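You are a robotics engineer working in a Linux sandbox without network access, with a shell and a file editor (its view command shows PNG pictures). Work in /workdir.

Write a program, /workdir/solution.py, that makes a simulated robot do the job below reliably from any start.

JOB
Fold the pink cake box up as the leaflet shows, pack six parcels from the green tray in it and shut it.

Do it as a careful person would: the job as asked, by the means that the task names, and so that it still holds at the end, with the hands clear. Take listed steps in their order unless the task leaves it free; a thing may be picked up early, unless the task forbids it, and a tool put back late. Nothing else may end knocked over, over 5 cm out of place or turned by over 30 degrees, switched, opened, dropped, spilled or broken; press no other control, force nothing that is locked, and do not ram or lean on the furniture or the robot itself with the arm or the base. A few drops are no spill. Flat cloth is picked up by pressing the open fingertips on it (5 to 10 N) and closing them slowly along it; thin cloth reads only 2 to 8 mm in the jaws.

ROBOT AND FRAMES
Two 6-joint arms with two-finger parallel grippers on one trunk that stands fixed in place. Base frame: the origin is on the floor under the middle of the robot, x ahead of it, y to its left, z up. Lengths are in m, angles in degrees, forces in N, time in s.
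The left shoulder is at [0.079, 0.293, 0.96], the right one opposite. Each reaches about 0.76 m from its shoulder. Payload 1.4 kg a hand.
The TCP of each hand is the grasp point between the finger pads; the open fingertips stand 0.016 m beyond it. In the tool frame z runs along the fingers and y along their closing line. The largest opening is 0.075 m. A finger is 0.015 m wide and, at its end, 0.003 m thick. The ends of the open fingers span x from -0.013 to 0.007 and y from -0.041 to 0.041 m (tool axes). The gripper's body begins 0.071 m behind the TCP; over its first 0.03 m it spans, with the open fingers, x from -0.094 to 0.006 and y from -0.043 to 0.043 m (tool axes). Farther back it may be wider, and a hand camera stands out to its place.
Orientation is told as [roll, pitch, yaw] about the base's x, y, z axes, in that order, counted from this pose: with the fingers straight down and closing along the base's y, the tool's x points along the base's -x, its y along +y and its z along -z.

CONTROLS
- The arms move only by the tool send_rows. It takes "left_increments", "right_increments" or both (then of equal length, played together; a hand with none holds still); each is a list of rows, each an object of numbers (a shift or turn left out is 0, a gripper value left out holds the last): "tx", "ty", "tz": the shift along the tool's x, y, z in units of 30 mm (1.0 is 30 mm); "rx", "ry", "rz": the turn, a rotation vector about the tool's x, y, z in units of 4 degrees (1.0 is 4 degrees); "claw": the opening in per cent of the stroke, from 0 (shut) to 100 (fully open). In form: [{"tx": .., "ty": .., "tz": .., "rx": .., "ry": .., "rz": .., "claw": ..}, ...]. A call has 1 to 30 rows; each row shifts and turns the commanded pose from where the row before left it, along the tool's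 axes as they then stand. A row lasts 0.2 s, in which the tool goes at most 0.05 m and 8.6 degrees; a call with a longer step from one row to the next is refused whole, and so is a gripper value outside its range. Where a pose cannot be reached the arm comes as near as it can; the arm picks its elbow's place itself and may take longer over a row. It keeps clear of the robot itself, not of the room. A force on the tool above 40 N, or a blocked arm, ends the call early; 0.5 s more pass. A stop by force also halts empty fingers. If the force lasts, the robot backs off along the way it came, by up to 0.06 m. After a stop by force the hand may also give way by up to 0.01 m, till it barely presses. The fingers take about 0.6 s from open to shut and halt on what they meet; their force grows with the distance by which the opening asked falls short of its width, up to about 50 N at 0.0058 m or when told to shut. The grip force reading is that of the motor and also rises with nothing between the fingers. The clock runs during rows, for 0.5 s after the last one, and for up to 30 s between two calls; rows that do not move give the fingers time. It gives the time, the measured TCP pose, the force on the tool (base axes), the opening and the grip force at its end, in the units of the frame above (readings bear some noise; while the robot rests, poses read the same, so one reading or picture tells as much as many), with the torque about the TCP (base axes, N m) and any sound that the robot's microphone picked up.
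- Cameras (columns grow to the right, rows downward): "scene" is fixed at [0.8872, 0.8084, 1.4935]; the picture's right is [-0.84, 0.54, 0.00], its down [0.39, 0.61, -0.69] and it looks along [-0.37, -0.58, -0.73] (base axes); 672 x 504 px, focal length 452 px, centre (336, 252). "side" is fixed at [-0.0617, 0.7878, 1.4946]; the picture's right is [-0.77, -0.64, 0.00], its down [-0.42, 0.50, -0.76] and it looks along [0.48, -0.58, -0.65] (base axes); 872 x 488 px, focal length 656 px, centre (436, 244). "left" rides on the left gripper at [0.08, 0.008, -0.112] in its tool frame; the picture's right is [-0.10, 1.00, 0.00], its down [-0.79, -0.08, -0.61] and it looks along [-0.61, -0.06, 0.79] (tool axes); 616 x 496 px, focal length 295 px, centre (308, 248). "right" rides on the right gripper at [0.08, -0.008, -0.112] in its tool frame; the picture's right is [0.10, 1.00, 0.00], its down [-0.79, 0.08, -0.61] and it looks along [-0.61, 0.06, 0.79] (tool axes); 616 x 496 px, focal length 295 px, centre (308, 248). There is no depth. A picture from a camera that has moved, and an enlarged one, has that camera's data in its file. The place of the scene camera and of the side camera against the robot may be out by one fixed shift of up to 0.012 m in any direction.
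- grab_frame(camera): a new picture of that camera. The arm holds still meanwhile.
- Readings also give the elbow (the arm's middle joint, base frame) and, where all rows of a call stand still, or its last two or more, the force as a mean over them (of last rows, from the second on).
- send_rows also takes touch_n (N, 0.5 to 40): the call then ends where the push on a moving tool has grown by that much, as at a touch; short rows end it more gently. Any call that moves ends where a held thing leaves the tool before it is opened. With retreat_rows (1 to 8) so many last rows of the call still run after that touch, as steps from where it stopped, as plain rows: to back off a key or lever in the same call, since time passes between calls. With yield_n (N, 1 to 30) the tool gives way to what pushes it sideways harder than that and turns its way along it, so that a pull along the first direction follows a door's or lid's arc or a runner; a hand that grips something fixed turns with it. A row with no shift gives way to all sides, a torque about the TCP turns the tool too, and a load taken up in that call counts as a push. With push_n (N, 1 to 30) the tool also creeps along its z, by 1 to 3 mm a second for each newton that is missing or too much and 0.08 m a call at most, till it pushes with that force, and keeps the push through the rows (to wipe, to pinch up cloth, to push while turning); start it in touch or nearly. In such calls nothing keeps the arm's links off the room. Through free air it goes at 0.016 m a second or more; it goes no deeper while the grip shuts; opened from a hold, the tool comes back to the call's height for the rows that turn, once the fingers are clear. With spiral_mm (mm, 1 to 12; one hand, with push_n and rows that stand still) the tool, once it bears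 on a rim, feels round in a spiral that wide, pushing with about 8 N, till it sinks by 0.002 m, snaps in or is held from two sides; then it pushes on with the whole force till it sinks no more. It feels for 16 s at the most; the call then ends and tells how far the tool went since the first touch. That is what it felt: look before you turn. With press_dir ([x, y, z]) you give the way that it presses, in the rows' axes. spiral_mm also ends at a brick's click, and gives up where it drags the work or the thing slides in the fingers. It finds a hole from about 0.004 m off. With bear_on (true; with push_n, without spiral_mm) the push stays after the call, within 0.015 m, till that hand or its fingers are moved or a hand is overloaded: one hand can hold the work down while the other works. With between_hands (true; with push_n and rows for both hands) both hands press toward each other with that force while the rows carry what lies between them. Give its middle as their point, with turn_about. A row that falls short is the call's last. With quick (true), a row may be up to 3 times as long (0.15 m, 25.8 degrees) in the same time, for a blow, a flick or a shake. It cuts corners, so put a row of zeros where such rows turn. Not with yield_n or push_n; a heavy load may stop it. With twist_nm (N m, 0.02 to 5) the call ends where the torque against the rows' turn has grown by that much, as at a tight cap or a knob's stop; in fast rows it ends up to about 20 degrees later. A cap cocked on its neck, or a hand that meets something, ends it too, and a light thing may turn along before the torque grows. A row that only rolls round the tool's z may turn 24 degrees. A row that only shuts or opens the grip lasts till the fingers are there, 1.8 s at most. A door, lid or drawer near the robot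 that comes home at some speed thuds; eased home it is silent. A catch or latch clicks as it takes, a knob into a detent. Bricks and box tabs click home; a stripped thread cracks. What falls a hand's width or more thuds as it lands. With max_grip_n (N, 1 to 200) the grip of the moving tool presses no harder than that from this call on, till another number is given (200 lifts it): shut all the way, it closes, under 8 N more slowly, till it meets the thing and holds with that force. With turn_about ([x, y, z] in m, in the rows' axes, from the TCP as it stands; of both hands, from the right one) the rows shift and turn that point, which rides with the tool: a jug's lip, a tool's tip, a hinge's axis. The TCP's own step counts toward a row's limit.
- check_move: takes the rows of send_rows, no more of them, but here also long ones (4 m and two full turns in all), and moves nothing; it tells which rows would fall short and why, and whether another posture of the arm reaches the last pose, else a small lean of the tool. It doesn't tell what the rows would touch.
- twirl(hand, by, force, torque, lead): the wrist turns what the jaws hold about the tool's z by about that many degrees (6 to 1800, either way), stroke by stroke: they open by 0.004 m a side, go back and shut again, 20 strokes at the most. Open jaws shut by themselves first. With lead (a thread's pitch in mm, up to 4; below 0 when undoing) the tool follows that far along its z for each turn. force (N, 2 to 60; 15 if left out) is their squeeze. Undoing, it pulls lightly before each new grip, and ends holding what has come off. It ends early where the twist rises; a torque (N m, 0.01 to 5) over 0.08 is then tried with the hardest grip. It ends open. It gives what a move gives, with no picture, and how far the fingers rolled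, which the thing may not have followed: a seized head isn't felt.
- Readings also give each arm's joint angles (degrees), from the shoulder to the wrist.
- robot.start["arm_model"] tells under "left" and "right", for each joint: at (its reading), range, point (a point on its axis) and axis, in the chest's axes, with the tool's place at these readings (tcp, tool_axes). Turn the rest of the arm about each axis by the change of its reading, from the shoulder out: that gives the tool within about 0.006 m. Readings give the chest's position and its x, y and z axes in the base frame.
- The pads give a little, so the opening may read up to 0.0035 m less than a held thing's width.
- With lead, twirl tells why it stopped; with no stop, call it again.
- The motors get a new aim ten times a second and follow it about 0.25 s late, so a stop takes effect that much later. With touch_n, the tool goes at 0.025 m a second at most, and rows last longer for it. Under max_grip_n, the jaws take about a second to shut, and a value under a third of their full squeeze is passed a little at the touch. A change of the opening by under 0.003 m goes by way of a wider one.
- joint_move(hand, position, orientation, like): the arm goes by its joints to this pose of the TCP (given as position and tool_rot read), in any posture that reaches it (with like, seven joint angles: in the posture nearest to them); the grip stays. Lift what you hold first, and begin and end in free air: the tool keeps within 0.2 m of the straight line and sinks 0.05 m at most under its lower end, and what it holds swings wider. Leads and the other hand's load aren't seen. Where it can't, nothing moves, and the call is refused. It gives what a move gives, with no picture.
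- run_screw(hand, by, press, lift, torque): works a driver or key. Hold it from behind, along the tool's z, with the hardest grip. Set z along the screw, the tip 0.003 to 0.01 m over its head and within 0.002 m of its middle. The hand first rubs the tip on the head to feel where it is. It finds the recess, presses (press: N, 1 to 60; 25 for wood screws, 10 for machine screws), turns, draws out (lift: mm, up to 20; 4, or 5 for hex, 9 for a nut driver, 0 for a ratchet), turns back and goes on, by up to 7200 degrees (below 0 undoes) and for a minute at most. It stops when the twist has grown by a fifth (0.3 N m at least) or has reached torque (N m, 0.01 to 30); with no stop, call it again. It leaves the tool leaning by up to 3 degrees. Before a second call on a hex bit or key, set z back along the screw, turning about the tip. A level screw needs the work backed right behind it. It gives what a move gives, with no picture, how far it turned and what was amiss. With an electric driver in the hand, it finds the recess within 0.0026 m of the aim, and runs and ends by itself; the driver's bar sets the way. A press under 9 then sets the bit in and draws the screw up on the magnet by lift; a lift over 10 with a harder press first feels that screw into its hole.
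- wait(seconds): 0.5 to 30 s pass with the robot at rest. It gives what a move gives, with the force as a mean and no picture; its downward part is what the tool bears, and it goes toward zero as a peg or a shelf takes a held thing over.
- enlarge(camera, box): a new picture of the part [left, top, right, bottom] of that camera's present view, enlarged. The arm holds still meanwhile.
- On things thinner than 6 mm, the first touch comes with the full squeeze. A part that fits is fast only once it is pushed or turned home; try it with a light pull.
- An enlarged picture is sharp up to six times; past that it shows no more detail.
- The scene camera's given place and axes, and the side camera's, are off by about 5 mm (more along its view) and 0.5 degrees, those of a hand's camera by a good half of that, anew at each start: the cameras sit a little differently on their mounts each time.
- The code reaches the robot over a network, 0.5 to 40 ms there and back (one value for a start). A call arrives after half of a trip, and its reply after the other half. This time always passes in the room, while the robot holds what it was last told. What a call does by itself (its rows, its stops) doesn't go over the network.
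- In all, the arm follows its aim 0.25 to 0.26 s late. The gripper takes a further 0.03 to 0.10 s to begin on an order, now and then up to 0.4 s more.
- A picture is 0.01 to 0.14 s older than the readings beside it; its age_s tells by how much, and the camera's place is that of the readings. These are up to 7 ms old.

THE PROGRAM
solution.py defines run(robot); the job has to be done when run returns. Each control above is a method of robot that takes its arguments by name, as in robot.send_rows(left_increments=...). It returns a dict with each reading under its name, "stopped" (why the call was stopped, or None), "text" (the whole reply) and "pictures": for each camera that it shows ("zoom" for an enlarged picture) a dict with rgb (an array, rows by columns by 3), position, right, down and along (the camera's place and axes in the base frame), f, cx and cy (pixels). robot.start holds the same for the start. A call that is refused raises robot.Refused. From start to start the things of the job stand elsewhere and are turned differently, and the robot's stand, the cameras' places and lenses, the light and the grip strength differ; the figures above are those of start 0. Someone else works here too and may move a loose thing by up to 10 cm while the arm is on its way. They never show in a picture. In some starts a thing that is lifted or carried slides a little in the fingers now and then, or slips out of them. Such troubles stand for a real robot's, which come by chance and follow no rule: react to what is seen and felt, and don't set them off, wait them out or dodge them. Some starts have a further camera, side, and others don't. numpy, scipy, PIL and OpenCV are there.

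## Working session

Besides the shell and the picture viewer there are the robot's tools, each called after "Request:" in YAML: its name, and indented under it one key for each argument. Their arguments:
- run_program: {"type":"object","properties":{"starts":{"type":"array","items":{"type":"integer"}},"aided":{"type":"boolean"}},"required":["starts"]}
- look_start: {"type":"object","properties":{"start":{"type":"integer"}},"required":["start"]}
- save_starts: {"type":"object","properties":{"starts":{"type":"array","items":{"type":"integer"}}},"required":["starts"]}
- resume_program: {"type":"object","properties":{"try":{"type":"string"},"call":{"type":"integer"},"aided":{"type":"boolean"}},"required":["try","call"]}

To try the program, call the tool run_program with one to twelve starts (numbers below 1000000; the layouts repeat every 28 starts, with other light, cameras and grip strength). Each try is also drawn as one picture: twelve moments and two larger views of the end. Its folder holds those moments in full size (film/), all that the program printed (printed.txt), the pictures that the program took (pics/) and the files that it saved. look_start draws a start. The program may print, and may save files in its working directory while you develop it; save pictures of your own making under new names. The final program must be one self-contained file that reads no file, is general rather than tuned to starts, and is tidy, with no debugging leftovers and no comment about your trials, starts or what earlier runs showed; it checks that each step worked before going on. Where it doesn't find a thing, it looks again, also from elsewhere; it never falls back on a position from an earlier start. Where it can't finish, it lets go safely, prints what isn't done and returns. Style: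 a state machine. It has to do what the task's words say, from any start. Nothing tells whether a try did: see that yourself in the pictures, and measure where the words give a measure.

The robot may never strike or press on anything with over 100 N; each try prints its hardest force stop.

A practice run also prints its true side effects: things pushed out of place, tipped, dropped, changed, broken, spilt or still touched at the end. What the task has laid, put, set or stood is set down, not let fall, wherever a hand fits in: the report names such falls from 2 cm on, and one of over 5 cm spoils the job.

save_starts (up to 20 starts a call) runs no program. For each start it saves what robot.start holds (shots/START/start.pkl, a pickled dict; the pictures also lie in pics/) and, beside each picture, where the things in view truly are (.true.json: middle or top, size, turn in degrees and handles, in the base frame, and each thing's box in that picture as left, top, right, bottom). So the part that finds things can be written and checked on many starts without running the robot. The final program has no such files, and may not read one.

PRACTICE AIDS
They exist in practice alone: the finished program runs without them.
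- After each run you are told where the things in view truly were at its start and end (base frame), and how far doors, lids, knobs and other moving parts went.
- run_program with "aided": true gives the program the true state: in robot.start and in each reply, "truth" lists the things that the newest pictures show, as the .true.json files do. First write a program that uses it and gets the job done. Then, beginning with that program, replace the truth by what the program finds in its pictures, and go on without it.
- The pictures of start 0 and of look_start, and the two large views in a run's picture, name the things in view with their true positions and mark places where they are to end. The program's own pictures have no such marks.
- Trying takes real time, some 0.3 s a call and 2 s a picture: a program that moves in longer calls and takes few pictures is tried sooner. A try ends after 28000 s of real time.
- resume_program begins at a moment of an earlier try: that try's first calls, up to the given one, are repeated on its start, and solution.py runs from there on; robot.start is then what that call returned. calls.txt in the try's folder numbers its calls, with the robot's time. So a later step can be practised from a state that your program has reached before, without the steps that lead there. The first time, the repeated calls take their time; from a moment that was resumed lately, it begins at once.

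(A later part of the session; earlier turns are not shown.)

```bash
cd /workdir && cat src/9z_job.py
```

```text
# ---------------------------------------------------------------- the job
PATIENCE = 6
EARS = ['near front ear', 'far front ear', 'far back ear', 'near back ear']
VIEWPOINTS = {'left': [mm(-90, 40, 280), mm(-110, 0, 210), mm(-40, 130, 210), mm(-40, -40, 190)],
              'right': [mm(-60, -170, 270), mm(-90, -130, 210), mm(0, -190, 200), mm(-40, -100, 190)]}
# What is left to do when a state does not get through.
STEPS = {'survey': 'find the box', 'calibrate': 'find the box', 'near_side': 'fold the side walls', 'far_side': 'fold the side walls',
         'ears': 'fold the ears in', 'front': 'fold the front wall', 'latch': 'lock the inner wall', 'lid_flaps': 'fold the lid\'s flaps',
         'back': 'fold the back wall', 'count': 'pack the parcels', 'take': 'pack the parcels', 'put': 'pack the parcels',
         'shut': 'shut the lid'}


class Job:
    """The state machine: each state is a method that does a step, checks it and names the next state."""

    def __init__(self, robot):
        self.world = World(robot.start)
        self.mover = Mover(robot, self.world)
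        self.state, self.interrupted, self.setbacks = 'survey', None, Counter()
        self.working_x = self.tray = self.hold = None
        self.rolled = False
        self.waiting, self.packed = [], set()

    def step(self):
        try:
            self.state = getattr(self, self.state)()
        except (Trouble, self.mover.robot.Refused) as trouble:
            if self.state in ('give_up', 'leave'):
                self.state = 'leave' if self.state == 'give_up' else 'done'
                return
            if self.state != 'recover':
                self.interrupted = self.state
            self.setbacks[self.interrupted] += 1
            self.state = 'recover' if self.setbacks[self.interrupted] <= PATIENCE else 'give_up'
            print(f'Trying to {STEPS[self.interrupted]}: {trouble}')

    # -------- finding things
    def survey(self):
        """Find the blank, the tray and the table's edge roughly; at a second try, from other places."""
        world, mover, tries = self.world, self.mover, sum(self.setbacks.values())
        views = {camera: View(world, camera, picture) for camera, picture in mover.robot.start['pictures'].items()}
        if tries:
            for hand, y in (('left', 0.2), ('right', -0.2)):
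                table = level_grid((0.3, y - 0.2), (0.65, y + 0.25), 0.1, TABLE).reshape(-1, 3)
                views[hand] = mover.peer(hand, np.array([0.3, y * (0.8 + 0.3 * (tries % 3)), TABLE + 0.36]), table)
            views['scene'] = mover.view('scene')
        own = [views[camera] for camera in ('scene', 'left', 'right')]
        (place, yaw, blank_match), (*self.tray, tray_match) = find_blank(own), find_tray(own)
        if min(blank_match, tray_match) < 0.5:
            raise Trouble('the blank or the tray is not to be seen')
        world.box_lie = *place[:2], yaw
        world.box_may_move(0.015, 4)
        world.study(views['scene'], 0, WIDE_REACHES)
        edge = find_table_edge([view for view in views.values() if view.arm is None], place)
        self.working_x = max(0.4, place[0] - 0.05 if edge is None else edge + 0.09)
        self.mark_tray()
        free = max(world.outline()[:, 0].max(), self.tray[0][0] + 0.15, 0.59) + 0.02
        leaning = about([0, 1, 0], 27)
        world.blocks['beyond'] = np.array([free, 0, TABLE]) + leaning @ [0.3, 0, 0], leaning, np.array([0.3, 1, 0.5])
        return 'calibrate'

    def mark_tray(self):
        place, yaw = self.tray
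        self.world.blocks['tray'] = np.r_[place[:2], TABLE], about(UP, yaw), np.r_[TRAY[:2] / 2, 0.023]

    def calibrate(self):
        """Pictures of the flat blank in unlike postures tell how each arm differs from its readings."""
        world, mover = self.world, self.mover
        for hand, eyes in VIEWPOINTS.items():
            mover.park(OTHER[hand])
            tools, good = [], 0
            for eye in eyes:
                view = mover.peer(hand, world.box_place + eye, world.in_room(EDGE_PLACE[::8]), tools, STROKE)
                tools.append(mover.aim(hand)[1])
                if good < 2:
                    world.fit_fingertips(view)
                good += world.study(view, 0, WIDE_REACHES, max(7 - 4 * good, 0))
            if good < 3:
                raise Trouble(f'the {hand} hand does not see the blank well')
        self.see_tray()
        mover.park('right')
        return 'near_side'

    def see_tray(self):
        view = self.peer_at('right', self.tray[0], 0.13)
        *tray, match = find_tray([view])
        if match > 0.6:
            self.tray = tray
        self.mark_tray()

    def peer_at(self, hand, middle, reach, unlike=()):
        """A picture of the table's top about a point."""
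        targets = level_grid(middle[:2] - reach, middle[:2] + 1.1 * reach, reach / 2, TABLE).reshape(-1, 3)
        eye = np.r_[middle[:2] - 0.04 * unit((middle - self.world.arms[hand].points[0])[:2]), TABLE + 0.17 + reach]
        return self.mover.peer(hand, eye, targets, unlike)

    def find_box(self):
        world, tools = self.world, []
        for height in (0.3, 0.36, 0.42):
            view = self.mover.peer('left', world.in_room([-0.08, 0.04, height]), world.outline(), tools)
            tools.append(self.mover.aim('left')[1])
            if world.study(view) or world.study(view, 0.12):
                return
        raise Trouble('the box is not to be found')

    # -------- folding
    def square_up(self):
        """Bring the box to where both arms work on it best; after a setback, to a slightly different place."""
        world, setbacks = self.world, self.setbacks[self.state]
        goal = np.array([self.working_x, 0.22 + 0.4 * (self.working_x - 0.4), -7])
        goal = clear_of_tray(world, goal + (setbacks > 1) * np.array([0, 0.015, 6 * (-1) ** setbacks]), 0.04)
        if lies_apart(world.box_lie, goal, *((0.012, 4) if setbacks > 1 else (0.02, 6))):
            self.mover.park('right')
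            slide_box(self.mover, goal)

    def near_side(self):
        world = self.world
        for _ in range(4):
            _, y, yaw = world.box_lie
            goal = clear_of_tray(world, np.array([self.working_x, np.clip(y, 0.2, 0.3), yaw]), 0.02)
            if lies_apart(world.box_lie, goal, 0.025, 5):
                drag_blank(self.mover, goal)
        fold_flap(self.mover, 'near', 91, 87)
        return 'far_side'

    def far_side(self):
        self.square_up()
        fold_flap(self.mover, 'far', 91, 87)
        return 'ears'

    def ears(self):
        for ear in EARS * 3:
            if self.world.angles[ear] < 72:
                self.square_up()
                turn_ear(self.mover, ear)
        if min(self.world.angles[ear] for ear in EARS) < 72:
            raise Trouble('an ear does not stay in')
        for ear in EARS:
            self.world.expect(ear, self.world.angles[ear], 2)
        return 'front'

    def front(self):
        """Raise the edge of the inner wall, and lift the whole front by it."""
        world, mover = self.world, self.mover
        if world.angles['front'] < 22:
            self.square_up()
            fold_flap(mover, 'inner', 40, 8)
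            lift_front(mover)
        if world.angles['front'] < 22:
            raise Trouble('the front does not stay up')
        return 'latch'

    def latch(self):
        world, mover = self.world, self.mover
        clicks = mover.clicks + 2
        if self.setbacks['latch']:
            self.square_up()
        comb = roll_front(mover, propping_steps if self.rolled else rolling_steps)
        self.rolled = True
        if mover.clicks < clicks:
            press_rim(mover, comb, lambda: mover.clicks >= clicks)
        mover.park('right')
        release_front(mover, comb.section)
        if mover.clicks < clicks:
            world.loosen('front', 30, 94)
        mover.look('left')
        if world.angles['front'] < 84 and mover.clicks < clicks:
            world.expect('rim', 50, 12)
            world.expect('inner', 50, 15)
            raise Trouble('the tabs are not in their slots')
        world.expect('front', 90, 1)
        return 'lid_flaps'

    def lid_flaps(self):
        for hinge, rest, least in (('near wing', 94, 88), ('far wing', 94, 88), ('tuck', 64, 45)):
            self.square_up()
            fold_flap(self.mover, hinge, rest, least)
        return 'back'

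    def back(self):
        world, mover = self.world, self.mover
        self.square_up()
        if world.angles['back'] < 10:
            lift_lid(mover)
        if world.angles['back'] < 10:
            raise Trouble('the lid does not stay off the table')
        raise_back(mover)
        self.find_box()
        if world.angles['back'] < 30:
            raise Trouble('the back wall does not stay up')
        world.expect('back', world.angles['back'], 3)
        return 'count'

    # -------- packing
    def level_at(self, place):
        """The height of the middle of a parcel that lies here: in the box, on the tray or on the bare table."""
        on_tray = (np.abs((place - self.tray[0]) @ about(UP, self.tray[1]))[:2] < TRAY[:2] / 2).all()
        return np.r_[place[:2], PARCEL_LEVEL if on_tray or self.in_box(place) else TABLE + PARCEL[2] / 2]

    def in_box(self, place):
        return (np.abs(self.world.in_box(place)[:2]) < 0.09).all()

    def spot(self, k):
        return Parcel(self.level_at(self.world.in_room(SPOTS[k])), self.world.box_lie[2] + 90)

    def mark_parcels(self, but=None):
        world = self.world
        others = [self.spot(k) for k in self.packed] + [parcel for parcel in self.waiting if parcel is not but]
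        world.blocks = {'beyond': world.blocks['beyond'], **dict(enumerate(map(parcel_block, others)))}

    def count(self):
        """Find the six parcels: those that were set down on their spots in the box are packed, the others wait."""
        world, mover, found = self.world, self.mover, []
        places = [('right', self.tray[0], 0.15), ('left', world.in_room(RELAY / 2), 0.15),
                  ('right', (self.tray[0] + world.in_room(RELAY)) / 2, 0.2), ('left', world.box_place, 0.08)]
        if self.packed:
            places.insert(0, places.pop())
        tools = {'left': [], 'right': []}
        for hand, middle, reach in places * 2:
            mover.park(OTHER[hand])
            view = self.peer_at(hand, middle, reach, tools[hand])
            tools[hand].append(mover.aim(hand)[1])
            found += find_parcels(view, np.r_[middle[:2], PARCEL_LEVEL], reach + 0.06)
            found.sort(key=lambda sighting: -sighting[2])
            found = [one for k, one in enumerate(found) if all(np.linalg.norm(one[0] - other[0]) > 0.028 for other in found[:k])]
            if sum(quality > 0.85 for *_, quality in found) >= len(SPOTS):
                break
        self.waiting = [Parcel(self.level_at(place), yaw) for place, yaw, _ in found[:len(SPOTS)]]
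        for k in list(self.packed):
            there = [parcel for parcel in self.waiting if np.linalg.norm(parcel.place - self.spot(k).place) < 0.02]
            self.waiting = [parcel for parcel in self.waiting if not any(parcel is other for other in there)]
            if not there and len(found) >= len(SPOTS):
                self.packed.remove(k)
        if len(self.packed) == len(SPOTS):
            return 'shut'
        if not self.waiting:
            raise Trouble('a parcel is not to be found')
        return 'take'

    def goal_for(self, hold):
        """Where a hand sets its parcel down: the left one in the box, the right one within the left one's reach."""
        world = self.world
        if hold.hand == 'left':
            free = [k for k in range(len(SPOTS)) if k not in self.packed]
            return next((self.spot(k) for k in free if plan_put(world, self.spot(k), Hold('left', 0, 0, False), 0)), self.spot(free[0]))
        place = self.level_at(world.in_room(RELAY))
        away = place - world.arms['right'].points[0]
        return Parcel(place, np.degrees(np.arctan2(away[1], away[0])) + 90 * hold.lengthwise)

    def take(self):
        """The left hand takes a parcel that it reaches with ease; else the right one fetches one for it."""
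        world = self.world
        self.waiting.sort(key=lambda parcel: np.linalg.norm(parcel.place - world.box_place))
        for (hand, pivot), parcel in product((('left', 12), ('right', 24), ('left', 24)), self.waiting):
            self.mark_parcels(parcel)
            if (hand == 'right' or parcel.place[1] > -0.18) and (hold := plan_hold(world, hand, parcel, self.goal_for, pivot)):
                self.mover.park(OTHER[hand])
                self.waiting = [other for other in self.waiting if other is not parcel]
                take_parcel(self.mover, parcel, hold)
                self.hold = hold
                return 'put'
        raise Trouble('no parcel can be taken')

    def put(self):
        world, mover, hold = self.world, self.mover, self.hold
        self.mark_parcels()
        goal = self.goal_for(hold)
        put_parcel(mover, goal, hold)
        self.hold = None
        if hold.hand == 'right':
            self.waiting.append(goal)
            return 'take'
        self.packed.add(min(range(len(SPOTS)), key=lambda k: np.linalg.norm(self.spot(k).place - goal.place)))
        return 'take' if self.waiting and len(self.packed) < len(SPOTS) else 'count'

    # -------- shutting, and leaving off
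    def shut(self):
        world, mover = self.world, self.mover
        self.mark_tray()
        mover.park('right')
        down = shut_lid(mover)
        mover.park('right')
        world.expect('back', 88, 2)
        world.expect('lid', 92, 3)
        world.expect('tuck', 86, 3)
        view = mover.peer('left', world.in_room(mm(-170, -30, 240)), world.outline())
        if not down:
            world.loosen('back', 30, 90)
            world.loosen('lid', 0, 90)
            raise Trouble('the lid does not go down')
        return 'leave'

    def recover(self):
        """Let go, find the box again and take up the step that was interrupted."""
        mover = self.mover
        if self.hold and not has_parcel(mover, self.hold.hand):
            self.hold = None
        for hand in ('right', 'left'):
            mover.let_go(hand, bool(self.hold) and self.hold.hand == hand)
        if self.interrupted in ('survey', 'calibrate'):
            return 'survey'
        mover.park('right')
        self.find_box()
        if self.interrupted in ('take', 'put'):
            return 'put' if self.hold else 'count'
        return self.interrupted

    def give_up(self):
        steps = list(dict.fromkeys(STEPS.values()))
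        print('Not done:', ', '.join(steps[steps.index(STEPS[self.interrupted]):]))
        if self.hold:
            hand, pose = self.hold.hand, self.mover.aim(self.hold.hand)
            self.mover.play({hand: self.mover.along_lines(hand, [raised(pose, TABLE + 0.015 - pose[0][2])])}, touch_n=12)
        return 'leave'

    def leave(self):
        for hand in ('right', 'left'):
            self.mover.let_go(hand)
            self.mover.park(hand, STROKE)
        return 'done'


def run(robot):
    job = Job(robot)
    while job.state != 'done':
        job.step()
```

```bash
cd /workdir && sed -n 300,522p src/7_folds.py
```

```text
def combing_steps(tilt):
    """Astride the front wall, the inner finger takes the inner wall down and the jaws shut it against the wall."""
    steps = [(mm(-35, up), tilt, 0.056, np.array([-press / 4, -press]), 0.) for up, press in ((75, 0), (58, 0), (47, 0), (40, 2), (35, 4), (35, 4))]
    steps += [(mm(-37, 34), part * tilt, 0.062, np.array([0., -4]), 0.) for part in (0.73, 0.46, 0.23, 0)]
    return steps + [(mm(out, up), 0, (backing - out) / 1000, np.array([0., -press]), 0.) for out, up, backing, press in (
        (-35, 31, 20, 4), (-35, 29, 10, 4), (-34, 26, 3, 4), (-32, 22, 2, 3), (-27, 18, 2, 2), (-22, 16, 2, 0),
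        (-17, 16, 1.5, 0), (-12, 16.5, 0.5, 0), (-8, 17, -1, 0), (-8, 17, -3.5, 0), (-8, 17, -3.5, 0))]


def pressing_steps(tilt):
    """The shut fingers press the rim down, so that the tabs sink into their slots."""
    return [(mm(-10, up), tilt, 0., np.array([0., -press]), 0.)
            for up, press in ((75, 0), (66, 0), (60, 0), (56, 0), (53, 5), (53, 10), (52, 15), (52, 20), (52, 25))]


class Stroke:
    """A hand's steps in a section across the front wall, and how well they suit the arm."""

    def __init__(self, world, hand, steps, offset, pitch, flip):
        self.world, self.hand, self.steps = world, hand, steps
        self.section = Section(world, 'front', hand, offset, pitch, flip)
        self.openings = [step[2] for step in steps]
        self.locate()
        self.tcps, self.tools = map(np.array, zip(*self.poses))
        self.joints, slack = world.arms[hand].reach(self.tcps, self.tools)
        self.slack = slack.min() if np.ptp(self.joints, axis=0).max() < 2.5 else -1
        self.worth = min(self.slack, 20) - 0.3 * abs(pitch)

    def locate(self):
        section = self.section
        section.locate()
        self.poses = [section.pose(tip, tilt, opening) for tip, tilt, opening, _, _ in self.steps]
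        self.pushes = [(force[0] * section.out + force[1] * UP, section.inner_tip(opening * (1 - 2 * share)))
                       for _, _, opening, force, share in self.steps]

    def room(self, part=slice(None), other=()):
        ignore = carried_by(['front']) | {'near front ear', 'far front ear'}
        return self.world.room_for(self.hand, self.tcps[part] + 0.004 * UP, self.tools[part], self.openings[part][-1],
                                   ignore, other=other).min()

    def swept(self, part=slice(None, None, 3)):
        arm = self.world.arms[self.hand]
        return [block for joints, opening in zip(self.joints[part], self.openings[part]) for block in arm.blocks(joints, opening)]

    def begin(self, mover, look):
        """Go to the first step, and suit the steps to what a look from there shows."""
        mover.travel(self.hand, self.poses[0], self.openings[0])
        if look:
            look(self.hand)
        self.locate()
        mover.settle(self.hand, self.poses[0], 0.0012, 2)

    def run(self, mover, *marks):
        """Go through the steps from the first mark to the last, with a pause at each."""
        for part in map(slice, marks, marks[1:]):
            mover.follow(self.hand, self.poses[part], self.openings[part], self.pushes[part])


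def strokes(world, hand, ways, offsets, pitches):
    """The strokes that a hand can make, the handiest first."""
    found = [Stroke(world, hand, *choice) for choice in product(ways, offsets, pitches, (-1, 1))]
    return sorted((stroke for stroke in found if stroke.slack > 4 and stroke.room() > 0), key=lambda stroke: -stroke.worth)


def floor_pin(world, stroke):
    return plan_pin(world, 'left', [mm(x, 30, 0) for x in (0, -30, 30)], stroke.swept() + stroke.swept(slice(-1, None)))


def plan_lift(world):
    for lift in strokes(world, 'right', [lifting_steps()], (0, -0.02, 0.02), range(-40, 41, 8))[:4]:
        if anchor := floor_pin(world, lift):
            return lift, anchor
    raise Trouble('the front cannot be lifted where the box lies')


def plan_roll(world, steps):
    """How the right hand rolls the front over, how the left one takes over from it, and where it first pins the floor."""
    rolls = strokes(world, 'right', [steps(tilt) for tilt in (-32, -42)], (0.068, -0.068), range(-24, 37, 12))
    combs = strokes(world, 'left', [combing_steps(tilt) for tilt in (14, 26)], (-0.06, -0.04, 0.04, 0.06), range(-24, 37, 12))
    pairs = [(roll.worth + comb.worth - 1000 * max(0.02 - room, 0), roll, comb)
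             for roll in rolls for holding in [roll.swept(slice(-1, None))] for comb in combs
             if roll.section.offset * comb.section.offset < 0 and (room := comb.room(slice(0, 6, 2), holding)) > 0]
    for _, roll, comb in sorted(pairs, key=lambda pair: -pair[0])[:4]:
        if anchor := floor_pin(world, roll):
            return roll, comb, anchor
    raise Trouble('the front cannot be rolled where the box lies')


def lift_front(mover):
    world = mover.world
    lift, anchor = plan_lift(world)
    pin(mover, 'left', anchor, 20)
    lift.begin(mover, mover.confirm)
    world.loosen('front', 0, 80)
    world.expect('rim', world.angles['rim'] + 3, 5)
    world.expect('inner', world.angles['inner'], 5)
    lift.run(mover, 0, 5, 9, 14, 20, 34, None)
    unpin(mover, 'left')
    mover.look('right')


def roll_front(mover, steps):
    """Bring the front up and its inner wall over. Returns the left hand's stroke, which ends holding the two together."""
    world = mover.world
    roll, comb, anchor = plan_roll(world, steps)
    pin(mover, 'left', anchor, 22)
    roll.begin(mover, mover.confirm)
    roll.run(mover, 1, -10, -6, -3, None)
    for hinge, angle in (('front', 90), ('rim', 90), ('inner', 15)):
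        world.expect(hinge, angle, 8)
    unpin(mover, 'left')
    comb.begin(mover, mover.glance)
    comb.run(mover, 1, 6)
    tip, tilt, opening = roll.steps[-1][:3]
    mover.follow('right', [roll.section.pose(tip + mm(*shift), tilt, opening) for shift in ((2, 8), (10, 25), (30, 45), (60, 65), (95, 80))])
    comb.run(mover, 6, 10, 13, 16, 18, None)
    mover.follow('left', comb.poses[-1:] * 3, 0.0087)
    section, (tcp, tool) = comb.section, mover.arms['left'].pose
    world.move_box(section.origin, ((tcp + tool @ mm(0, 0, 6) - section.origin) @ section.out + 0.0033) * section.out,
                   np.degrees(angle_about(UP, section.out, section.flip * tool[:, 1])))
    for hinge, angle in (('front', 90), ('rim', 84), ('inner', 96)):
        world.expect(hinge, angle, 3)
    return comb


def press_rim(mover, comb, latched):
    """Press on the rim, and work the jaws that hold the walls together, till the tabs are home."""
    world = mover.world
    offsets = -np.sign(comb.section.offset) * np.array([0.068, 0.05])
    presses = strokes(world, 'right', [pressing_steps(tilt) for tilt in (-45, -55)], offsets, range(-24, 37, 12))
    if not presses:
        return
    press = max(presses, key=lambda stroke: 1000 * min(stroke.room(other=world.arms['left'].blocks()), 0.015) + stroke.worth)
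    press.begin(mover, None)
    press.run(mover, 1, 4, 5, 6, 7)
    for step, opening in ((7, 0.0087), (7, 0.0035), (7, 0.0092), (8, 0.005), (8, 0.0097), (5, 0.0035), (7, 0.0105)):
        if not latched():
            press.run(mover, step, step + 1)
            mover.follow('left', comb.poses[-1:] * 5, opening)
    mover.follow('right', press.poses[3::-1])


def release_front(mover, section):
    """Open wide before rising, so that a wall that is not fast cannot lift the box."""
    steps = ((-14, 20, 34), (-22, 22, 50), (-30, 24, 66), (-34, 26, 74), (-34, 26, 74), (-34, 45, 74), (-34, 65, 74), (-34, 90, 74))
    mover.follow('left', [section.pose(mm(out, up), 0, opening / 1000) for out, up, opening in steps],
                 [step[2] / 1000 for step in steps], max_grip_n=200)


# ---------------------------------------------------------------- shifting the box on the table
def tray_gap(world, lie):
    """How far the box would be from the tray if it lay so."""
    place, axes, half = world.blocks['tray']
    corners = world.outline()
    points = np.vstack([corners + share * (np.roll(corners, 1, 0) - corners) for share in (0, 0.25, 0.5, 0.75)])
    points = (points - world.box_place) @ about(UP, lie[2] - world.box_lie[2]).T + np.r_[lie[:2], 0]
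    return gap_to_block(((points - place) @ axes)[:, :2], -half[:2], half[:2]).min()


def clear_of_tray(world, lie, gap):
    """This lie of the box, or one so far to the left of it as leaves this gap to the tray."""
    lies = [lie + [0, shift, 0] for shift in np.arange(0, 0.2, 0.005)]
    return next((lie for lie in lies if tray_gap(world, lie) > gap), lies[-1])


def route(world, goal):
    """The lies through which the box goes to a goal without touching the tray."""
    start = world.box_lie
    least = min(tray_gap(world, start) - 0.003, 0.02)
    for detour in (0, 0.03, 0.06, 0.1):
        marks, lies = [start, start + [0, detour, 0], goal + [0, detour, 0], goal], [start]
        for a, b in zip(marks, marks[1:]):
            count = int(np.ceil(max(np.linalg.norm((b - a)[:2]) / 0.008, abs(b - a)[2] / 2)))
            lies += list(np.linspace(a, b, count + 1)[1:])
        if all(tray_gap(world, lie) > least for lie in lies[::2]):
            break
    return lies


def drag_blank(mover, goal):
    """Press on the flat blank and draw it along; it lags behind the fingertips, and cannot be turned so."""
    world, arm = mover.world, mover.arms['left']
    shifts = np.array([1.2 * (lie - world.box_lie) * [1, 1, 0] for lie in route(world, goal)])
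    point = np.r_[world.in_room(mm(0, 20, 0))[:2], TABLE + CARD]
    motions = [(0.5 * cost, point + 0.004 * UP + shifts[[0, len(shifts) // 2, -1]] - tool @ lowest_tip(tool), [tool] * 3)
               for cost, tool in stances()]
    motion = handiest(world, 'left', motions, 0, 0)
    if motion is None:
        raise Trouble('the blank is out of reach')
    tcp, tool = pin(mover, 'left', (motion[1][0] - 0.004 * UP, motion[2][0]), 6)
    start = arm.pose[0]
    mover.follow('left', [(tcp + shift, tool) for shift in shifts[1:]], None,
                 [(3 * unit(step) - 6 * UP, lowest_tip(tool)) for step in np.diff(shifts, axis=0)])
    world.move_box(start, 0.85 * (arm.pose[0] - start) * [1, 1, 0], 0)
    mover.pins.clear()
    mover.follow('left', [raised(arm.pose, height) for height in (0, 0, 0.01, 0.04, 0.08, 0.11, 0.11)])
    mover.look('left', 0.05)


def slide_box(mover, goal):
    """Pinch the near wall, and take the box by it to a lie."""
    world, arm, lies = mover.world, mover.arms['left'], route(mover.world, goal)
    motions = []
    for offset, pitch, flip in product((0, 0.035, -0.035), (0, 12, -12, 24, -24), (1, -1)):
        grip = Section(world, 'near', 'left', offset, pitch, flip).pose([-CARD / 2, 0.026], 0, CARD)
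        poses = [carried_along(grip, lies[0], lies[k]) for k in (0, len(lies) // 2, -1)]
        motions.append((0.4 * abs(pitch) + 100 * abs(offset), *map(np.array, zip(*poses))))
    motion = handiest(world, 'left', motions, CARD, 0, ignore=list(PANELS))
    if motion is None:
        raise Trouble('the near wall is out of reach')
    grip = motion[1][0], motion[2][0]
    mover.travel('left', raised(grip, 0.04), 0.026)
    grip, = mover.confirm('left', grip)
    lies = route(world, goal)
    mover.settle('left', raised(grip, 0.035), 0.002, 2)
    mover.follow('left', [raised(grip, height) for height in (0.022, 0.01, 0, 0)])
    mover.grip('left', 0.)
    start = arm.pose
    mover.follow('left', [carried_along(raised(grip, 0.002), lies[0], lie) for lie in lies + lies[-1:] * 2])
    end = arm.pose
    world.move_box(start[0], (end[0] - start[0]) * [1, 1, 0], np.degrees(angle_about(UP, start[1][:, 1], end[1][:, 1])))
    mover.follow('left', [raised(end, height) for height in (0, 0, 0, 0.01, 0.03, 0.06, 0.08)], 0.024)
    mover.look('left')
```

```bash
cd /workdir && cat dev/v.py dev/dev.py dev/ed.py build.py; ls runs | tail; ls runs/069_start0
```

```text
"""v.py run n0 n1 [hinges,...] : per-call trace"""
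import sys
exec(open('/workdir/dev/lib.py').read())
SHORT['tuck']='lid flap'
def opened(run):
    d=glob.glob(f'/workdir/runs/{run}*')[0]; st,pics,log,L=pickle.load(open(d+'/log.pkl','rb')); st['pictures']=pics
    return d,st,log,L
def true_angles(truth): return {k:t['now'] for k,v in SHORT.items() for t in truth or [] if t['name'].endswith(v) and 'now' in t}
def true_box(truth): return next(([*t['centre'],t['yaw'],t['tilt']] for t in truth or [] if t['name']=='pink cake box'),None)
def ab(k): return ''.join(x[0] for x in k.split()) if ' ' in k else k[:3]
def at(run,n):
    """world and view as at the look of call n"""
    d,st,log,L=opened(run); l=[l for l in L if l['n']==n]; w=World(st); e=[e for e in log if e['n']==n][0]
    if l: w.state[:]=l[0]['state']; w.cover=l[0]['cover'].astype('f8'); w.loose=l[0]['loose']
    else: w.state[:]=e['state']
    r=[x for x in log if x['n']<=n and 'left_position' in x['reply']][-1]['reply']
    for a in w.arms.values(): a.read(r)
    f=glob.glob(d+'/pics/%03d_*.png'%n)[0]; p=json.load(open(f[:-4]+'.json')); p['rgb']=cv2.imread(f)[...,::-1].copy()
    for k in('position','right','down','along'): p[k]=np.array(p[k])
    return w,View(w,e['args']['camera'],p),e
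if __name__=='__main__':
    d,st,log,L=opened(sys.argv[1]); w=World(st); H=sys.argv[4].split(',') if len(sys.argv)>4 else []; I=lambda v:' '.join('%.0f'%x for x in v)
    for e in log:
        if int(sys.argv[2])<=e['n']<=int(sys.argv[3]) and e['call'] in('send_rows','wait'):
            r=e['reply']; w.state[:]=e['state']; T=true_angles(r.get('truth')); B=true_box(r.get('truth'))
            fn=[x for x in e['where'] if x[0] not in('call','play','follow','run','line','rest','grip')][0]; s='%d %s'%(e['n'],fn[0][:9])
            hands=[h for h in w.arms if h+'_increments' in e['args']]
            if not hands and e['args'].get('seconds',0)<1: continue
            for h in hands or ['left']:
                a=w.arms[h]; a.read(r); p,R=a.pose
                tips=[w.in_box(p+R@[0,k*a.opening/2,.016])*1e3+[0,0,1.5] for k in((1,-1) if a.opening>.002 else (0,))]
                s+=' %s%s [%s] F[%s] w%.1f/%.0f'%(h[0],e['args'].get(h+'_increments',''),'|'.join(map(I,tips)),I(a.force@w.box_axes),a.opening*1e3,r[h+'_finger_force'])
            if B: s+=' box[%s]'%I([*(w.in_box(B[:3])*1e3),B[3]-w.box_lie[2]])
            print(s,*['%s=%.0f'%(ab(k),v) for k,v in T.items() if ab(k) in H],(r['stopped'] or '')[11:17])

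# ======== dev only
import pickle, base64, zlib, sys, time, traceback
np.set_printoptions(suppress=True,linewidth=200,precision=2)
LOG=[]; _print=print; SPY=[]
def note(*a): LOG.append('%d '%(SPY[0].n if SPY else 0)+' '.join(map(str,a)))
def print(*a): note('!!',*a)
SHORT={'near':'left side','far':'right side','near wing':'left lid wing','far wing':'right lid wing','rim':'wall top','inner':'inner wall','front':'front wall','back':'back wall','near front ear':'left front ear','far front ear':'right front ear','near back ear':'left back ear','far back ear':'right back ear','lid':'box lid','tuck':'lid flap'}
def true_angles(truth): return {k:t['now'] for k,v in SHORT.items() for t in truth or [] if t['name'].endswith(v) and 'now' in t}
def true_box(truth): return next(([*t['centre'][:2],t['yaw']] for t in truth or [] if t['name']=='pink cake box'),None)
def ab(k): return ''.join(x[0] for x in k.split()) if ' ' in k else k[:3]
class Spy:
    def __init__(s,robot,n=0): s._r=robot; s.n=n; s.start=robot.start; s.Refused=robot.Refused; s.log=[]; s.truth=None; s.world=None; s.time=0
    def __getattr__(s,k):
        f=getattr(s._r,k)
        def g(**a):
            where=[]; fr=sys._getframe(1)
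            while fr:
                if fr.f_code.co_name=='step': break
                where.append((fr.f_code.co_name,fr.f_lineno)); fr=fr.f_back
            try: r=f(**a)
            except s.Refused as e: note('REFUSED',k,str(e)[:150]); raise
            s.n+=1; s.time=r.get('time',s.time)
            s.log.append(dict(n=s.n,call=k,where=where,args={x:(len(y) if isinstance(y,list) and x.endswith('ments') else y) for x,y in a.items()},reply={x:y for x,y in r.items() if x not in('pictures','text')},state=s.world.state.copy(),aims={h:j.copy() for h,j in s.mover.aims.items()}))
            if r.get('truth'): s.truth=r['truth']
            tag='<'.join(x for x,_ in where if x not in('call','play','follow','run'))[:40]
            if r.get('stopped'): note('STOP',tag,r['stopped'][:70])
            if r.get('heard'): note('heard',r['heard'],tag)
            if 'out of reach' in r['text']: note('OUT OF REACH',tag)
            return r
        return g
LOOKS=[]; CHECKS={}
_study,_fit=World.study,World.fit_box
def fit(w,v,r): w.last=_fit(w,v,r); return w.last
def study(w,v,*a):
    spy=SPY[0]; lie=w.box_lie
    LOOKS.append(dict(n=spy.n,cam=v.arm.name if v.arm else 'scene',state=w.state.copy(),cover=w.cover.astype('f4'),loose=dict(w.loose),args=a))
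    ok=_study(w,v,*a); T=true_angles(spy.truth); B=true_box(spy.truth); LOOKS[-1].update(ok=ok,fit=w.last)
    fr=sys._getframe(1)
    while fr.f_code.co_name in('glance','look','confirm','begin'): fr=fr.f_back
    note('  see',LOOKS[-1]['cam'][0],fr.f_code.co_name,'%.2f/%d'%w.last,'' if ok else 'BAD','d',((w.box_lie-lie)*[1e3,1e3,1]).round().astype(int),
         *(['e',((w.box_lie-B)*[1e3,1e3,1]).round().astype(int)] if B else []),
         *['%s=%.0f%s'%(ab(k),w.angles[k],'(%.0f)'%T[k] if k in T else '') for k in HINGES if k in w.loose or k in T and abs(T[k]-w.angles[k])>6])
    return ok
World.study,World.fit_box=study,fit
JOB=('state','interrupted','setbacks','working_x','tray','hold','rolled','waiting','packed')
def plain(r): return {k:v for k,v in r.items() if k not in('pictures','truth')}
def checkpoint(job):
    m,w=job.mover,job.world; st=plain(m.robot.start); st['pictures']={c:{k:(v if k!='rgb' else v.shape) for k,v in p.items()} for c,p in m.robot.start['pictures'].items()}
    j={k:v for k,v in vars(job).items() if k not in('world','mover')}; j['hold']=job.hold and tuple(job.hold); j['waiting']=[tuple(p) for p in job.waiting]
    CHECKS[m.robot.n]=pickle.dumps(dict(n=m.robot.n,start=st,state=w.state,cover=w.cover,blocks=w.blocks,loose=w.loose,aims=m.aims,trims=m.trims,pins=m.pins,cmd={h:a.command for h,a in w.arms.items()},reply=plain(m.reply),job=j))
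def restore(robot,d):
    spy=Spy(robot,d['n']); spy.start=d['start']
    for p in spy.start['pictures'].values(): p['rgb']=np.zeros(p['rgb'],'u1')
    job=Job(spy); w,m=job.world,job.mover; vars(job).update(d['job']); job.hold=job.hold and Hold(*job.hold); job.waiting=[Parcel(*p) for p in job.waiting]
    w.state[:]=d['state']; w.cover,w.blocks,w.loose=d['cover'],d['blocks'],d['loose']; m.aims,m.trims,m.reply,m.pins=d['aims'],d['trims'],d['reply'],d['pins']
    for h,a in w.arms.items(): a.read(d['reply']); a.command=d['cmd'][h]
    return job
def dump(spy):
    pickle.dump(CHECKS,open('checks.pkl','wb')); pickle.dump((plain(spy.start),{c:{k:v for k,v in p.items() if k!='rgb'} for c,p in spy.start['pictures'].items()},spy.log,LOOKS),open('log.pkl','wb'))
    open('log.txt','w').write('\n'.join(LOG)+'\n')
def run(robot):
    job=restore(robot,pickle.loads(zlib.decompress(base64.b64decode(RESUME)))) if RESUME else Job(Spy(robot))
    spy=job.mover.robot; SPY[:]=[spy]; spy.world,spy.mover=job.world,job.mover
    try:
        while job.state not in('done',UNTIL) and sum(job.setbacks.values())<MOST_SETBACKS:
            checkpoint(job); note('STATE',job.state,'t=%.0f'%spy.time,(job.world.box_lie*[1e3,1e3,1]).round().astype(int),' '.join('%s=%.0f'%(ab(k),v) for k,v in true_angles(spy.truth).items() if abs(v)>2))
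            job.step()
    except Exception: note('CRASH','\n'.join(l[:150] for l in traceback.format_exc().split('\n')[-9:] if '^^' not in l))
    finally: note('END',job.state,'t=%.0f'%spy.time); dump(spy); _print(LOG[-1][:100],dict(job.setbacks))
def sub(f,a,b,n=1):
    f='/workdir/'+f; s=open(f).read(); assert s.count(a)>=1,(f,a); assert n==0 or s.count(a)==1,('many',f,a); open(f,'w').write(s.replace(a,b))
def cut(f,a,b,new):
    f='/workdir/'+f; s=open(f).read(); i=s.index(a); j=s.index(b,i) if b else len(s); open(f,'w').write(s[:i]+new+s[j:])
def add(f,new): open('/workdir/'+f,'a').write(new)
S,F,M,FO,L,P,J,A='src/4_sight.py','src/5_finding.py','src/6_motion.py','src/7_folds.py','src/8_lid.py','src/9_parcels.py','src/9z_job.py','src/3_arm.py'
#!/usr/bin/env python3
"""build.py            pure source
build.py dev [until=state] [most=n] [from=run:call] [extra=file]"""
import sys,glob,pickle,base64,zlib
s=''.join(open(f).read() for f in sorted(glob.glob('/workdir/src/*.py')))
if len(sys.argv)>1:
    o=dict(a.split('=') for a in sys.argv[2:]); res=''
    if 'from' in o:
        r,n=o['from'].split(':'); d=glob.glob(f'/workdir/runs/{r}*')[0]; print(d)
        res=base64.b64encode(zlib.compress(pickle.load(open(d+'/checks.pkl','rb'))[int(n)])).decode()
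    s+=open('/workdir/dev/dev.py').read()+(open(o['extra']).read() if 'extra' in o else '')+f'\nRESUME="{res}"\nUNTIL={o.get("until")!r}\nMOST_SETBACKS={o.get("most",6)}\n'
compile(s,'s','exec'); open('/workdir/solution.py','w').write(s)
064_start18
065_start18
066_start18
066_start4
067_start18
068_start18
069_start0
069_start18
069_start23
069_start5
calls.txt
checks.pkl
film
film.png
log.pkl
log.txt
pics
printed.txt
solution.py
```

```bash
cd /workdir && cp -r src bak/src_0810 && cat runs/069_start0/log.txt | cut -c1-170 | head -90
```

```text
0 STATE survey t=0 [0 0 0] 
0   see s survey 0.99/546  d [-8 -1 -2]
0 STATE calibrate t=0 [492 284 -14] 
4   see l calibrate 1.00/397  d [-3  4  0] e [-9  3  0]
7   see l calibrate 0.98/310  d [-1 -5  0] e [-10  -2   0]
10   see l calibrate 0.99/215  d [-3 -1  0] e [-13  -4   0]
14   see l calibrate 0.95/233  d [-2  1  0] e [-15  -2   0]
18   see r calibrate 1.00/327  d [3 3 0] e [-12   1   0]
21   see r calibrate 0.99/403  d [2 1 0] e [-10   2   0]
24   see r calibrate 1.00/478  d [1 0 0] e [-9  2  1]
27   see r calibrate 0.96/394  d [0 0 0] e [-9  2  1]
31 STATE near_side t=57 [489 288 -13] 
34   see l pin 0.89/142  d [1 1 0] e [-8  4  1]
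39   see l drag_blank 0.98/269  d [-5  0 -5] e [-9  0  0]
42   see l nip 0.99/137  d [-2  0  0] e [-11   0   1]
45 STOP nip<fold_flap<near_side stopped in row 5 (left hand): the force on the tool passed its limit a
50   see l nip 1.00/222  d [-3  1  0] e [-11   0   1] nea=0(0)
51   see s nip 0.89/253  d [2 0 0] e [-10   0   1] nea=-0(0)
54   see l nip 0.99/160  d [-1 -1  0] e [-11  -1   1] nea=-0(0)
63   see l nip 0.96/223  d [-1  1  0] e [-10   0   1] nea=16(15)
64   see s nip 0.89/257  d [1 0 0] e [-10   0   0] nea=16(15)
68   see l nip 0.75/158  d [-2 -4  0] e [-12  -4   0] nea=16(15)
73 STOP nip<fold_flap<near_side stopped in row 5 (left hand): the force on the tool passed its limit a
78   see l nip 0.97/162  d [17 -2  2] e [-12  -1   0] nea=17(23) nfe=-10(0) nbe=-8(0)
79   see s nip 0.92/298  d [2 3 0] e [-10   1   0] nea=24(23) nfe=-0(0) nbe=-2(0)
82   see l nip 0.85/146  d [0 0 0] e [-11   1   0] nea=24(23) nfe=-0(0) nbe=-8(0)
93   see l nip 0.88/143  d [ 0 -1  0] e [-11   0   0] nea=63(62) nfe=-10(0) nbe=-5(0)
94   see s nip 0.86/334  d [0 2 0] e [-10   2   0] nea=63(62) nfe=0(0) nbe=-2(0)
97   see l nip 0.73/197  d [0 0 0] e [-10   2   0] nea=63(62) nfe=-0(0) nbe=-2(0)
109   see l nip 0.87/185  d [ 3 -2  0] e [-11   0   0] nea=84(82) nfe=1(-0) nbe=-6(-0)
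110   see s nip 0.90/276  d [1 1 0] e [-11   1   0] nea=83(82) nfe=1(-0) nbe=-2(-0)
113   see l nip 0.82/206  d [0 1 1] e [-11   2   1] nea=83(82) nfe=-1(-0) nbe=-2(-0)
125   see l nip 0.79/194  d [-1 -1 -1] e [-11   1   0] nea=87(86) nfe=-26(-4) nbe=-3(-4)
126   see s nip 0.91/274  d [0 1 0] e [-11   2   0] nea=87(86) nfe=-25(-4) nbe=-5(-4)
126 STATE far_side t=201 [416 288 -17] nea=86 nfe=-4 nbe=-4
129   see l slide_box 0.98/123  d [1 0 0] e [-10   2   0] nfe=-25(-4) nbe=-5(-4)
136   see l slide_box 0.99/166  d [ 1 -1  0] e [-11   1   1] nfe=-25(-4) nbe=-5(-4)
137   see s slide_box 0.84/345  d [0 1 0] e [-11   2   0] nfe=-4(-4) nbe=-5(-4)
140   see l nip 0.78/152  d [1 0 0] e [-10   2   0] nfe=-4 nbe=-5
149   see l nip 0.92/177  d [9 1 1] e [-11   2   0] far=7(7) nfe=-4(-4) nbe=-5(-4)
150   see s nip 0.91/384  d [ 0 -1  0] e [-10   2   0] far=7(7) nfe=-4(-4) nbe=-5(-4)
153   see l nip 0.74/141  d [1 1 0] e [-9  2  0] far=7(7) nfe=-4 nbe=-5
157 STOP nip<fold_flap<far_side stopped in row 10 (left hand): the force on the tool passed its limit 
161   see l nip 0.83/180  d [-2 -1  0] e [-11   1   1] far=24(24) nfe=-4(-4) nbe=-5(-4)
162   see s nip 0.85/378  d [0 1 0] e [-11   2   1] far=25(24) nfe=-4(-4) nbe=-5(-4)
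165   see l nip 0.64/118  d [2 0 0] e [-9  1  1] far=24(24) nfe=-4 nbe=-5
176   see l nip 0.72/157  d [-2  1  0] e [-10   2   1] far=60(60) ffe=-10(0) fbe=-0(0) nfe=-5 nbe=-5
177   see s nip 0.83/311  d [0 0 0] e [-11   2   1] far=60(60) ffe=0(0) fbe=0(0) nfe=-4 nbe=-6
180   see l nip 0.60/184  d [0 0 0] e [-11   2   1] far=60(60) ffe=0(0) fbe=0(0) nfe=-4 nbe=-6
191   see l nip 0.67/212  d [-11   2  -2] e [-10   0   1] far=83(82) ffe=-2(1) fbe=-10(1) nfe=-5 nbe=-6(-4)
192   see s nip 0.71/277  d [0 1 0] e [-11   1   1] far=83(82) ffe=-1(1) fbe=-28(1) nfe=-5 nbe=-6(-4)
195   see l nip 0.70/121  d [0 1 0] e [-11   2   1] far=83(82) ffe=-1(1) fbe=-28(1) nfe=-5 nbe=-6
201 STOP nip<fold_flap<far_side stopped in row 6 (left hand): the force on the tool passed its limit a
207   see l nip 0.62/198  d [-20   5  -3] e [-10   1   0] far=83(82) ffe=-3(-1) fbe=-2(-1) nfe=-5 nbe=-6(-4)
208   see s nip 0.69/268  d [-1  1  0] e [-11   1   0] far=83(82) ffe=-1(-1) fbe=-10(-1) nfe=-5 nbe=-6(-4)
211   see l nip 0.65/130  d [1 0 0] e [-10   1   0] far=82(82) ffe=-1(-1) fbe=-10(-1) nfe=-5 nbe=-6
222   see l nip 0.61/181  d [-19   7  -3] e [-9  1  1] far=85(82) ffe=-4(-1) fbe=-10(-1) nfe=-4 nbe=-6
223   see s nip 0.57/311  d [-2  0  0] e [-11   1   1] far=83(82) ffe=-0(-1) fbe=-30(-1) nfe=-4 nbe=-6
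223 STATE ears t=352 [363 278 -14] nea=84 far=82
226   see l slide_box 0.71/136  d [0 0 0] e [-11   1   1] ffe=-0 fbe=-4 nfe=-4(-4) nbe=-6(-4)
233   see l slide_box 0.87/186  d [-4  0 -1] e [-11   0   1] ffe=-0 fbe=-4 nfe=-4(-4) nbe=-6(-4)
234   see s slide_box 0.70/376  d [1 1 0] e [-10   0   1] ffe=-0 fbe=-16 nfe=-4(-4) nbe=-6(-4)
239   see r pin 0.81/334  d [-1 -2  0] e [-11  -1   1] ffe=-0(-1) fbe=-16 nfe=-4(-4) nbe=-5
242   see l turn_ear 0.83/147  d [2 3 0] e [-9  2  1] ffe=-0(-1) fbe=-16 nfe=-4(-4) nbe=-5
253   see l turn_ear 0.75/187  d [-1 -1  0] e [-10   1   1] ffe=-0(-1) fbe=-12 nfe=50(89) nbe=-5(-4)
254   see s turn_ear 0.60/370  d [-1  0  0] e [-11   1   1] ffe=-0(-1) fbe=-12 nfe=93(89) nbe=-6(-4)
259   see r pin 0.78/358  d [-2 -1  0] e [-12   0   1] ffe=0(-1) fbe=-12(-1) nfe=93(89) nbe=-6
262   see l turn_ear 0.61/265  d [2 2 0] e [-10   1   1] ffe=0(-1) fbe=-12(-1) nfe=12(89) nbe=-6
272   see l turn_ear 0.72/159  d [2 1 0] e [-9  1  1] ffe=88(89) fbe=-12(-1) nfe=12(89) nbe=-6
273   see s turn_ear 0.62/363  d [-1 -1  0] e [-10   1   1] ffe=-1(89) fbe=-12(-1) nfe=93(89) nbe=-6
277   see r pin 0.54/148  d [-1 -2  0] e [-11  -1   1] ffe=92(89) fbe=-12(-1) nfe=93 nbe=-6
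280   see l turn_ear 0.46/158  d [3 0 1] e [-7 -1  2] ffe=92(89) fbe=-12(-1) nfe=93 nbe=-6
290   see l turn_ear 0.66/172  d [-7 -1  1] e [-9 -1  1] ffe=92(89) fbe=75(87) nfe=93 nbe=-6(-4)
291   see s turn_ear 0.68/159  d [0 1 0] e [-10   0   1] ffe=92(89) fbe=-30(87) nfe=93 nbe=-6(-4)
295   see r pin 0.62/139  d [ 1 -2  0] e [-9 -1  0] ffe=91(89) fbe=-30 nfe=93 nbe=-6(-4)
298   see l turn_ear 0.91/108  d [-1  3  0] e [-9  2  1] ffe=91(89) fbe=-30 nfe=93 nbe=-6(-4)
309   see l turn_ear 0.67/243  d [ 0 -1  0] e [-10   1   1] ffe=90 fbe=-30(87) nfe=94(89) nbe=-30(89)
310   see s turn_ear 0.63/247  d [0 0 0] e [-10   0   1] ffe=91 fbe=-30(87) nfe=95(89) nbe=130(89)
314   see r pin 0.60/137  d [ 0 -1  0] e [-10  -1   1] ffe=91(89) fbe=-30(87) nfe=95 nbe=130
317   see l turn_ear 0.59/144  d [0 0 0] e [-10  -1   1] ffe=91(89) fbe=1(87) nfe=95 nbe=-30
327   see l turn_ear 0.54/166  d [4 0 1] e [-6 -1  2] far=83(76) ffe=91(89) fbe=80(89) nfe=95 nbe=-30(89)
328   see s turn_ear 0.36/132 BAD d [0 0 0] e [-6 -1  2] far=83(76) ffe=91(89) fbe=80(89) nfe=95 nbe=-30(89)
332   see r pin 0.62/138  d [-2  0 -1] e [-8 -1  0] ffe=90(89) fbe=-30 nfe=95 nbe=-30(89)
335   see l turn_ear 0.93/85  d [-1  3  1] e [-9  2  1] ffe=90(89) fbe=-30 nfe=95 nbe=-30(89)
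345   see l turn_ear 0.68/229  d [-1 -1  0] e [-10   1   1] far=83(76) ffe=90 fbe=-30(89) nea=86(76) nfe=95(89) nbe=-30(92)
346   see s turn_ear 0.59/248  d [ 0 -1  0] e [-10   0   1] ffe=90 fbe=-30(89) nea=86(76) nfe=95(89) nbe=130(92)
350   see r pin 0.60/139  d [ 2 -1  0] e [-9 -1  0] ffe=90(89) fbe=-30(89) nfe=95 nbe=130
353   see l turn_ear 0.46/131  d [-2  1  0] e [-11   0   1] ffe=90(89) fbe=1(89) nfe=95 nbe=-30
364   see l turn_ear 0.61/170  d [0 0 0] e [-10  -1   1] far=81(73) ffe=90(89) fbe=80(89) nea=86(76) nfe=96 nbe=-30(92)
365   see s turn_ear 0.64/132  d [0 1 0] e [-10   0   1] far=81(73) ffe=90(89) fbe=-30(89) nea=86(76) nfe=96 nbe=54(92)
```

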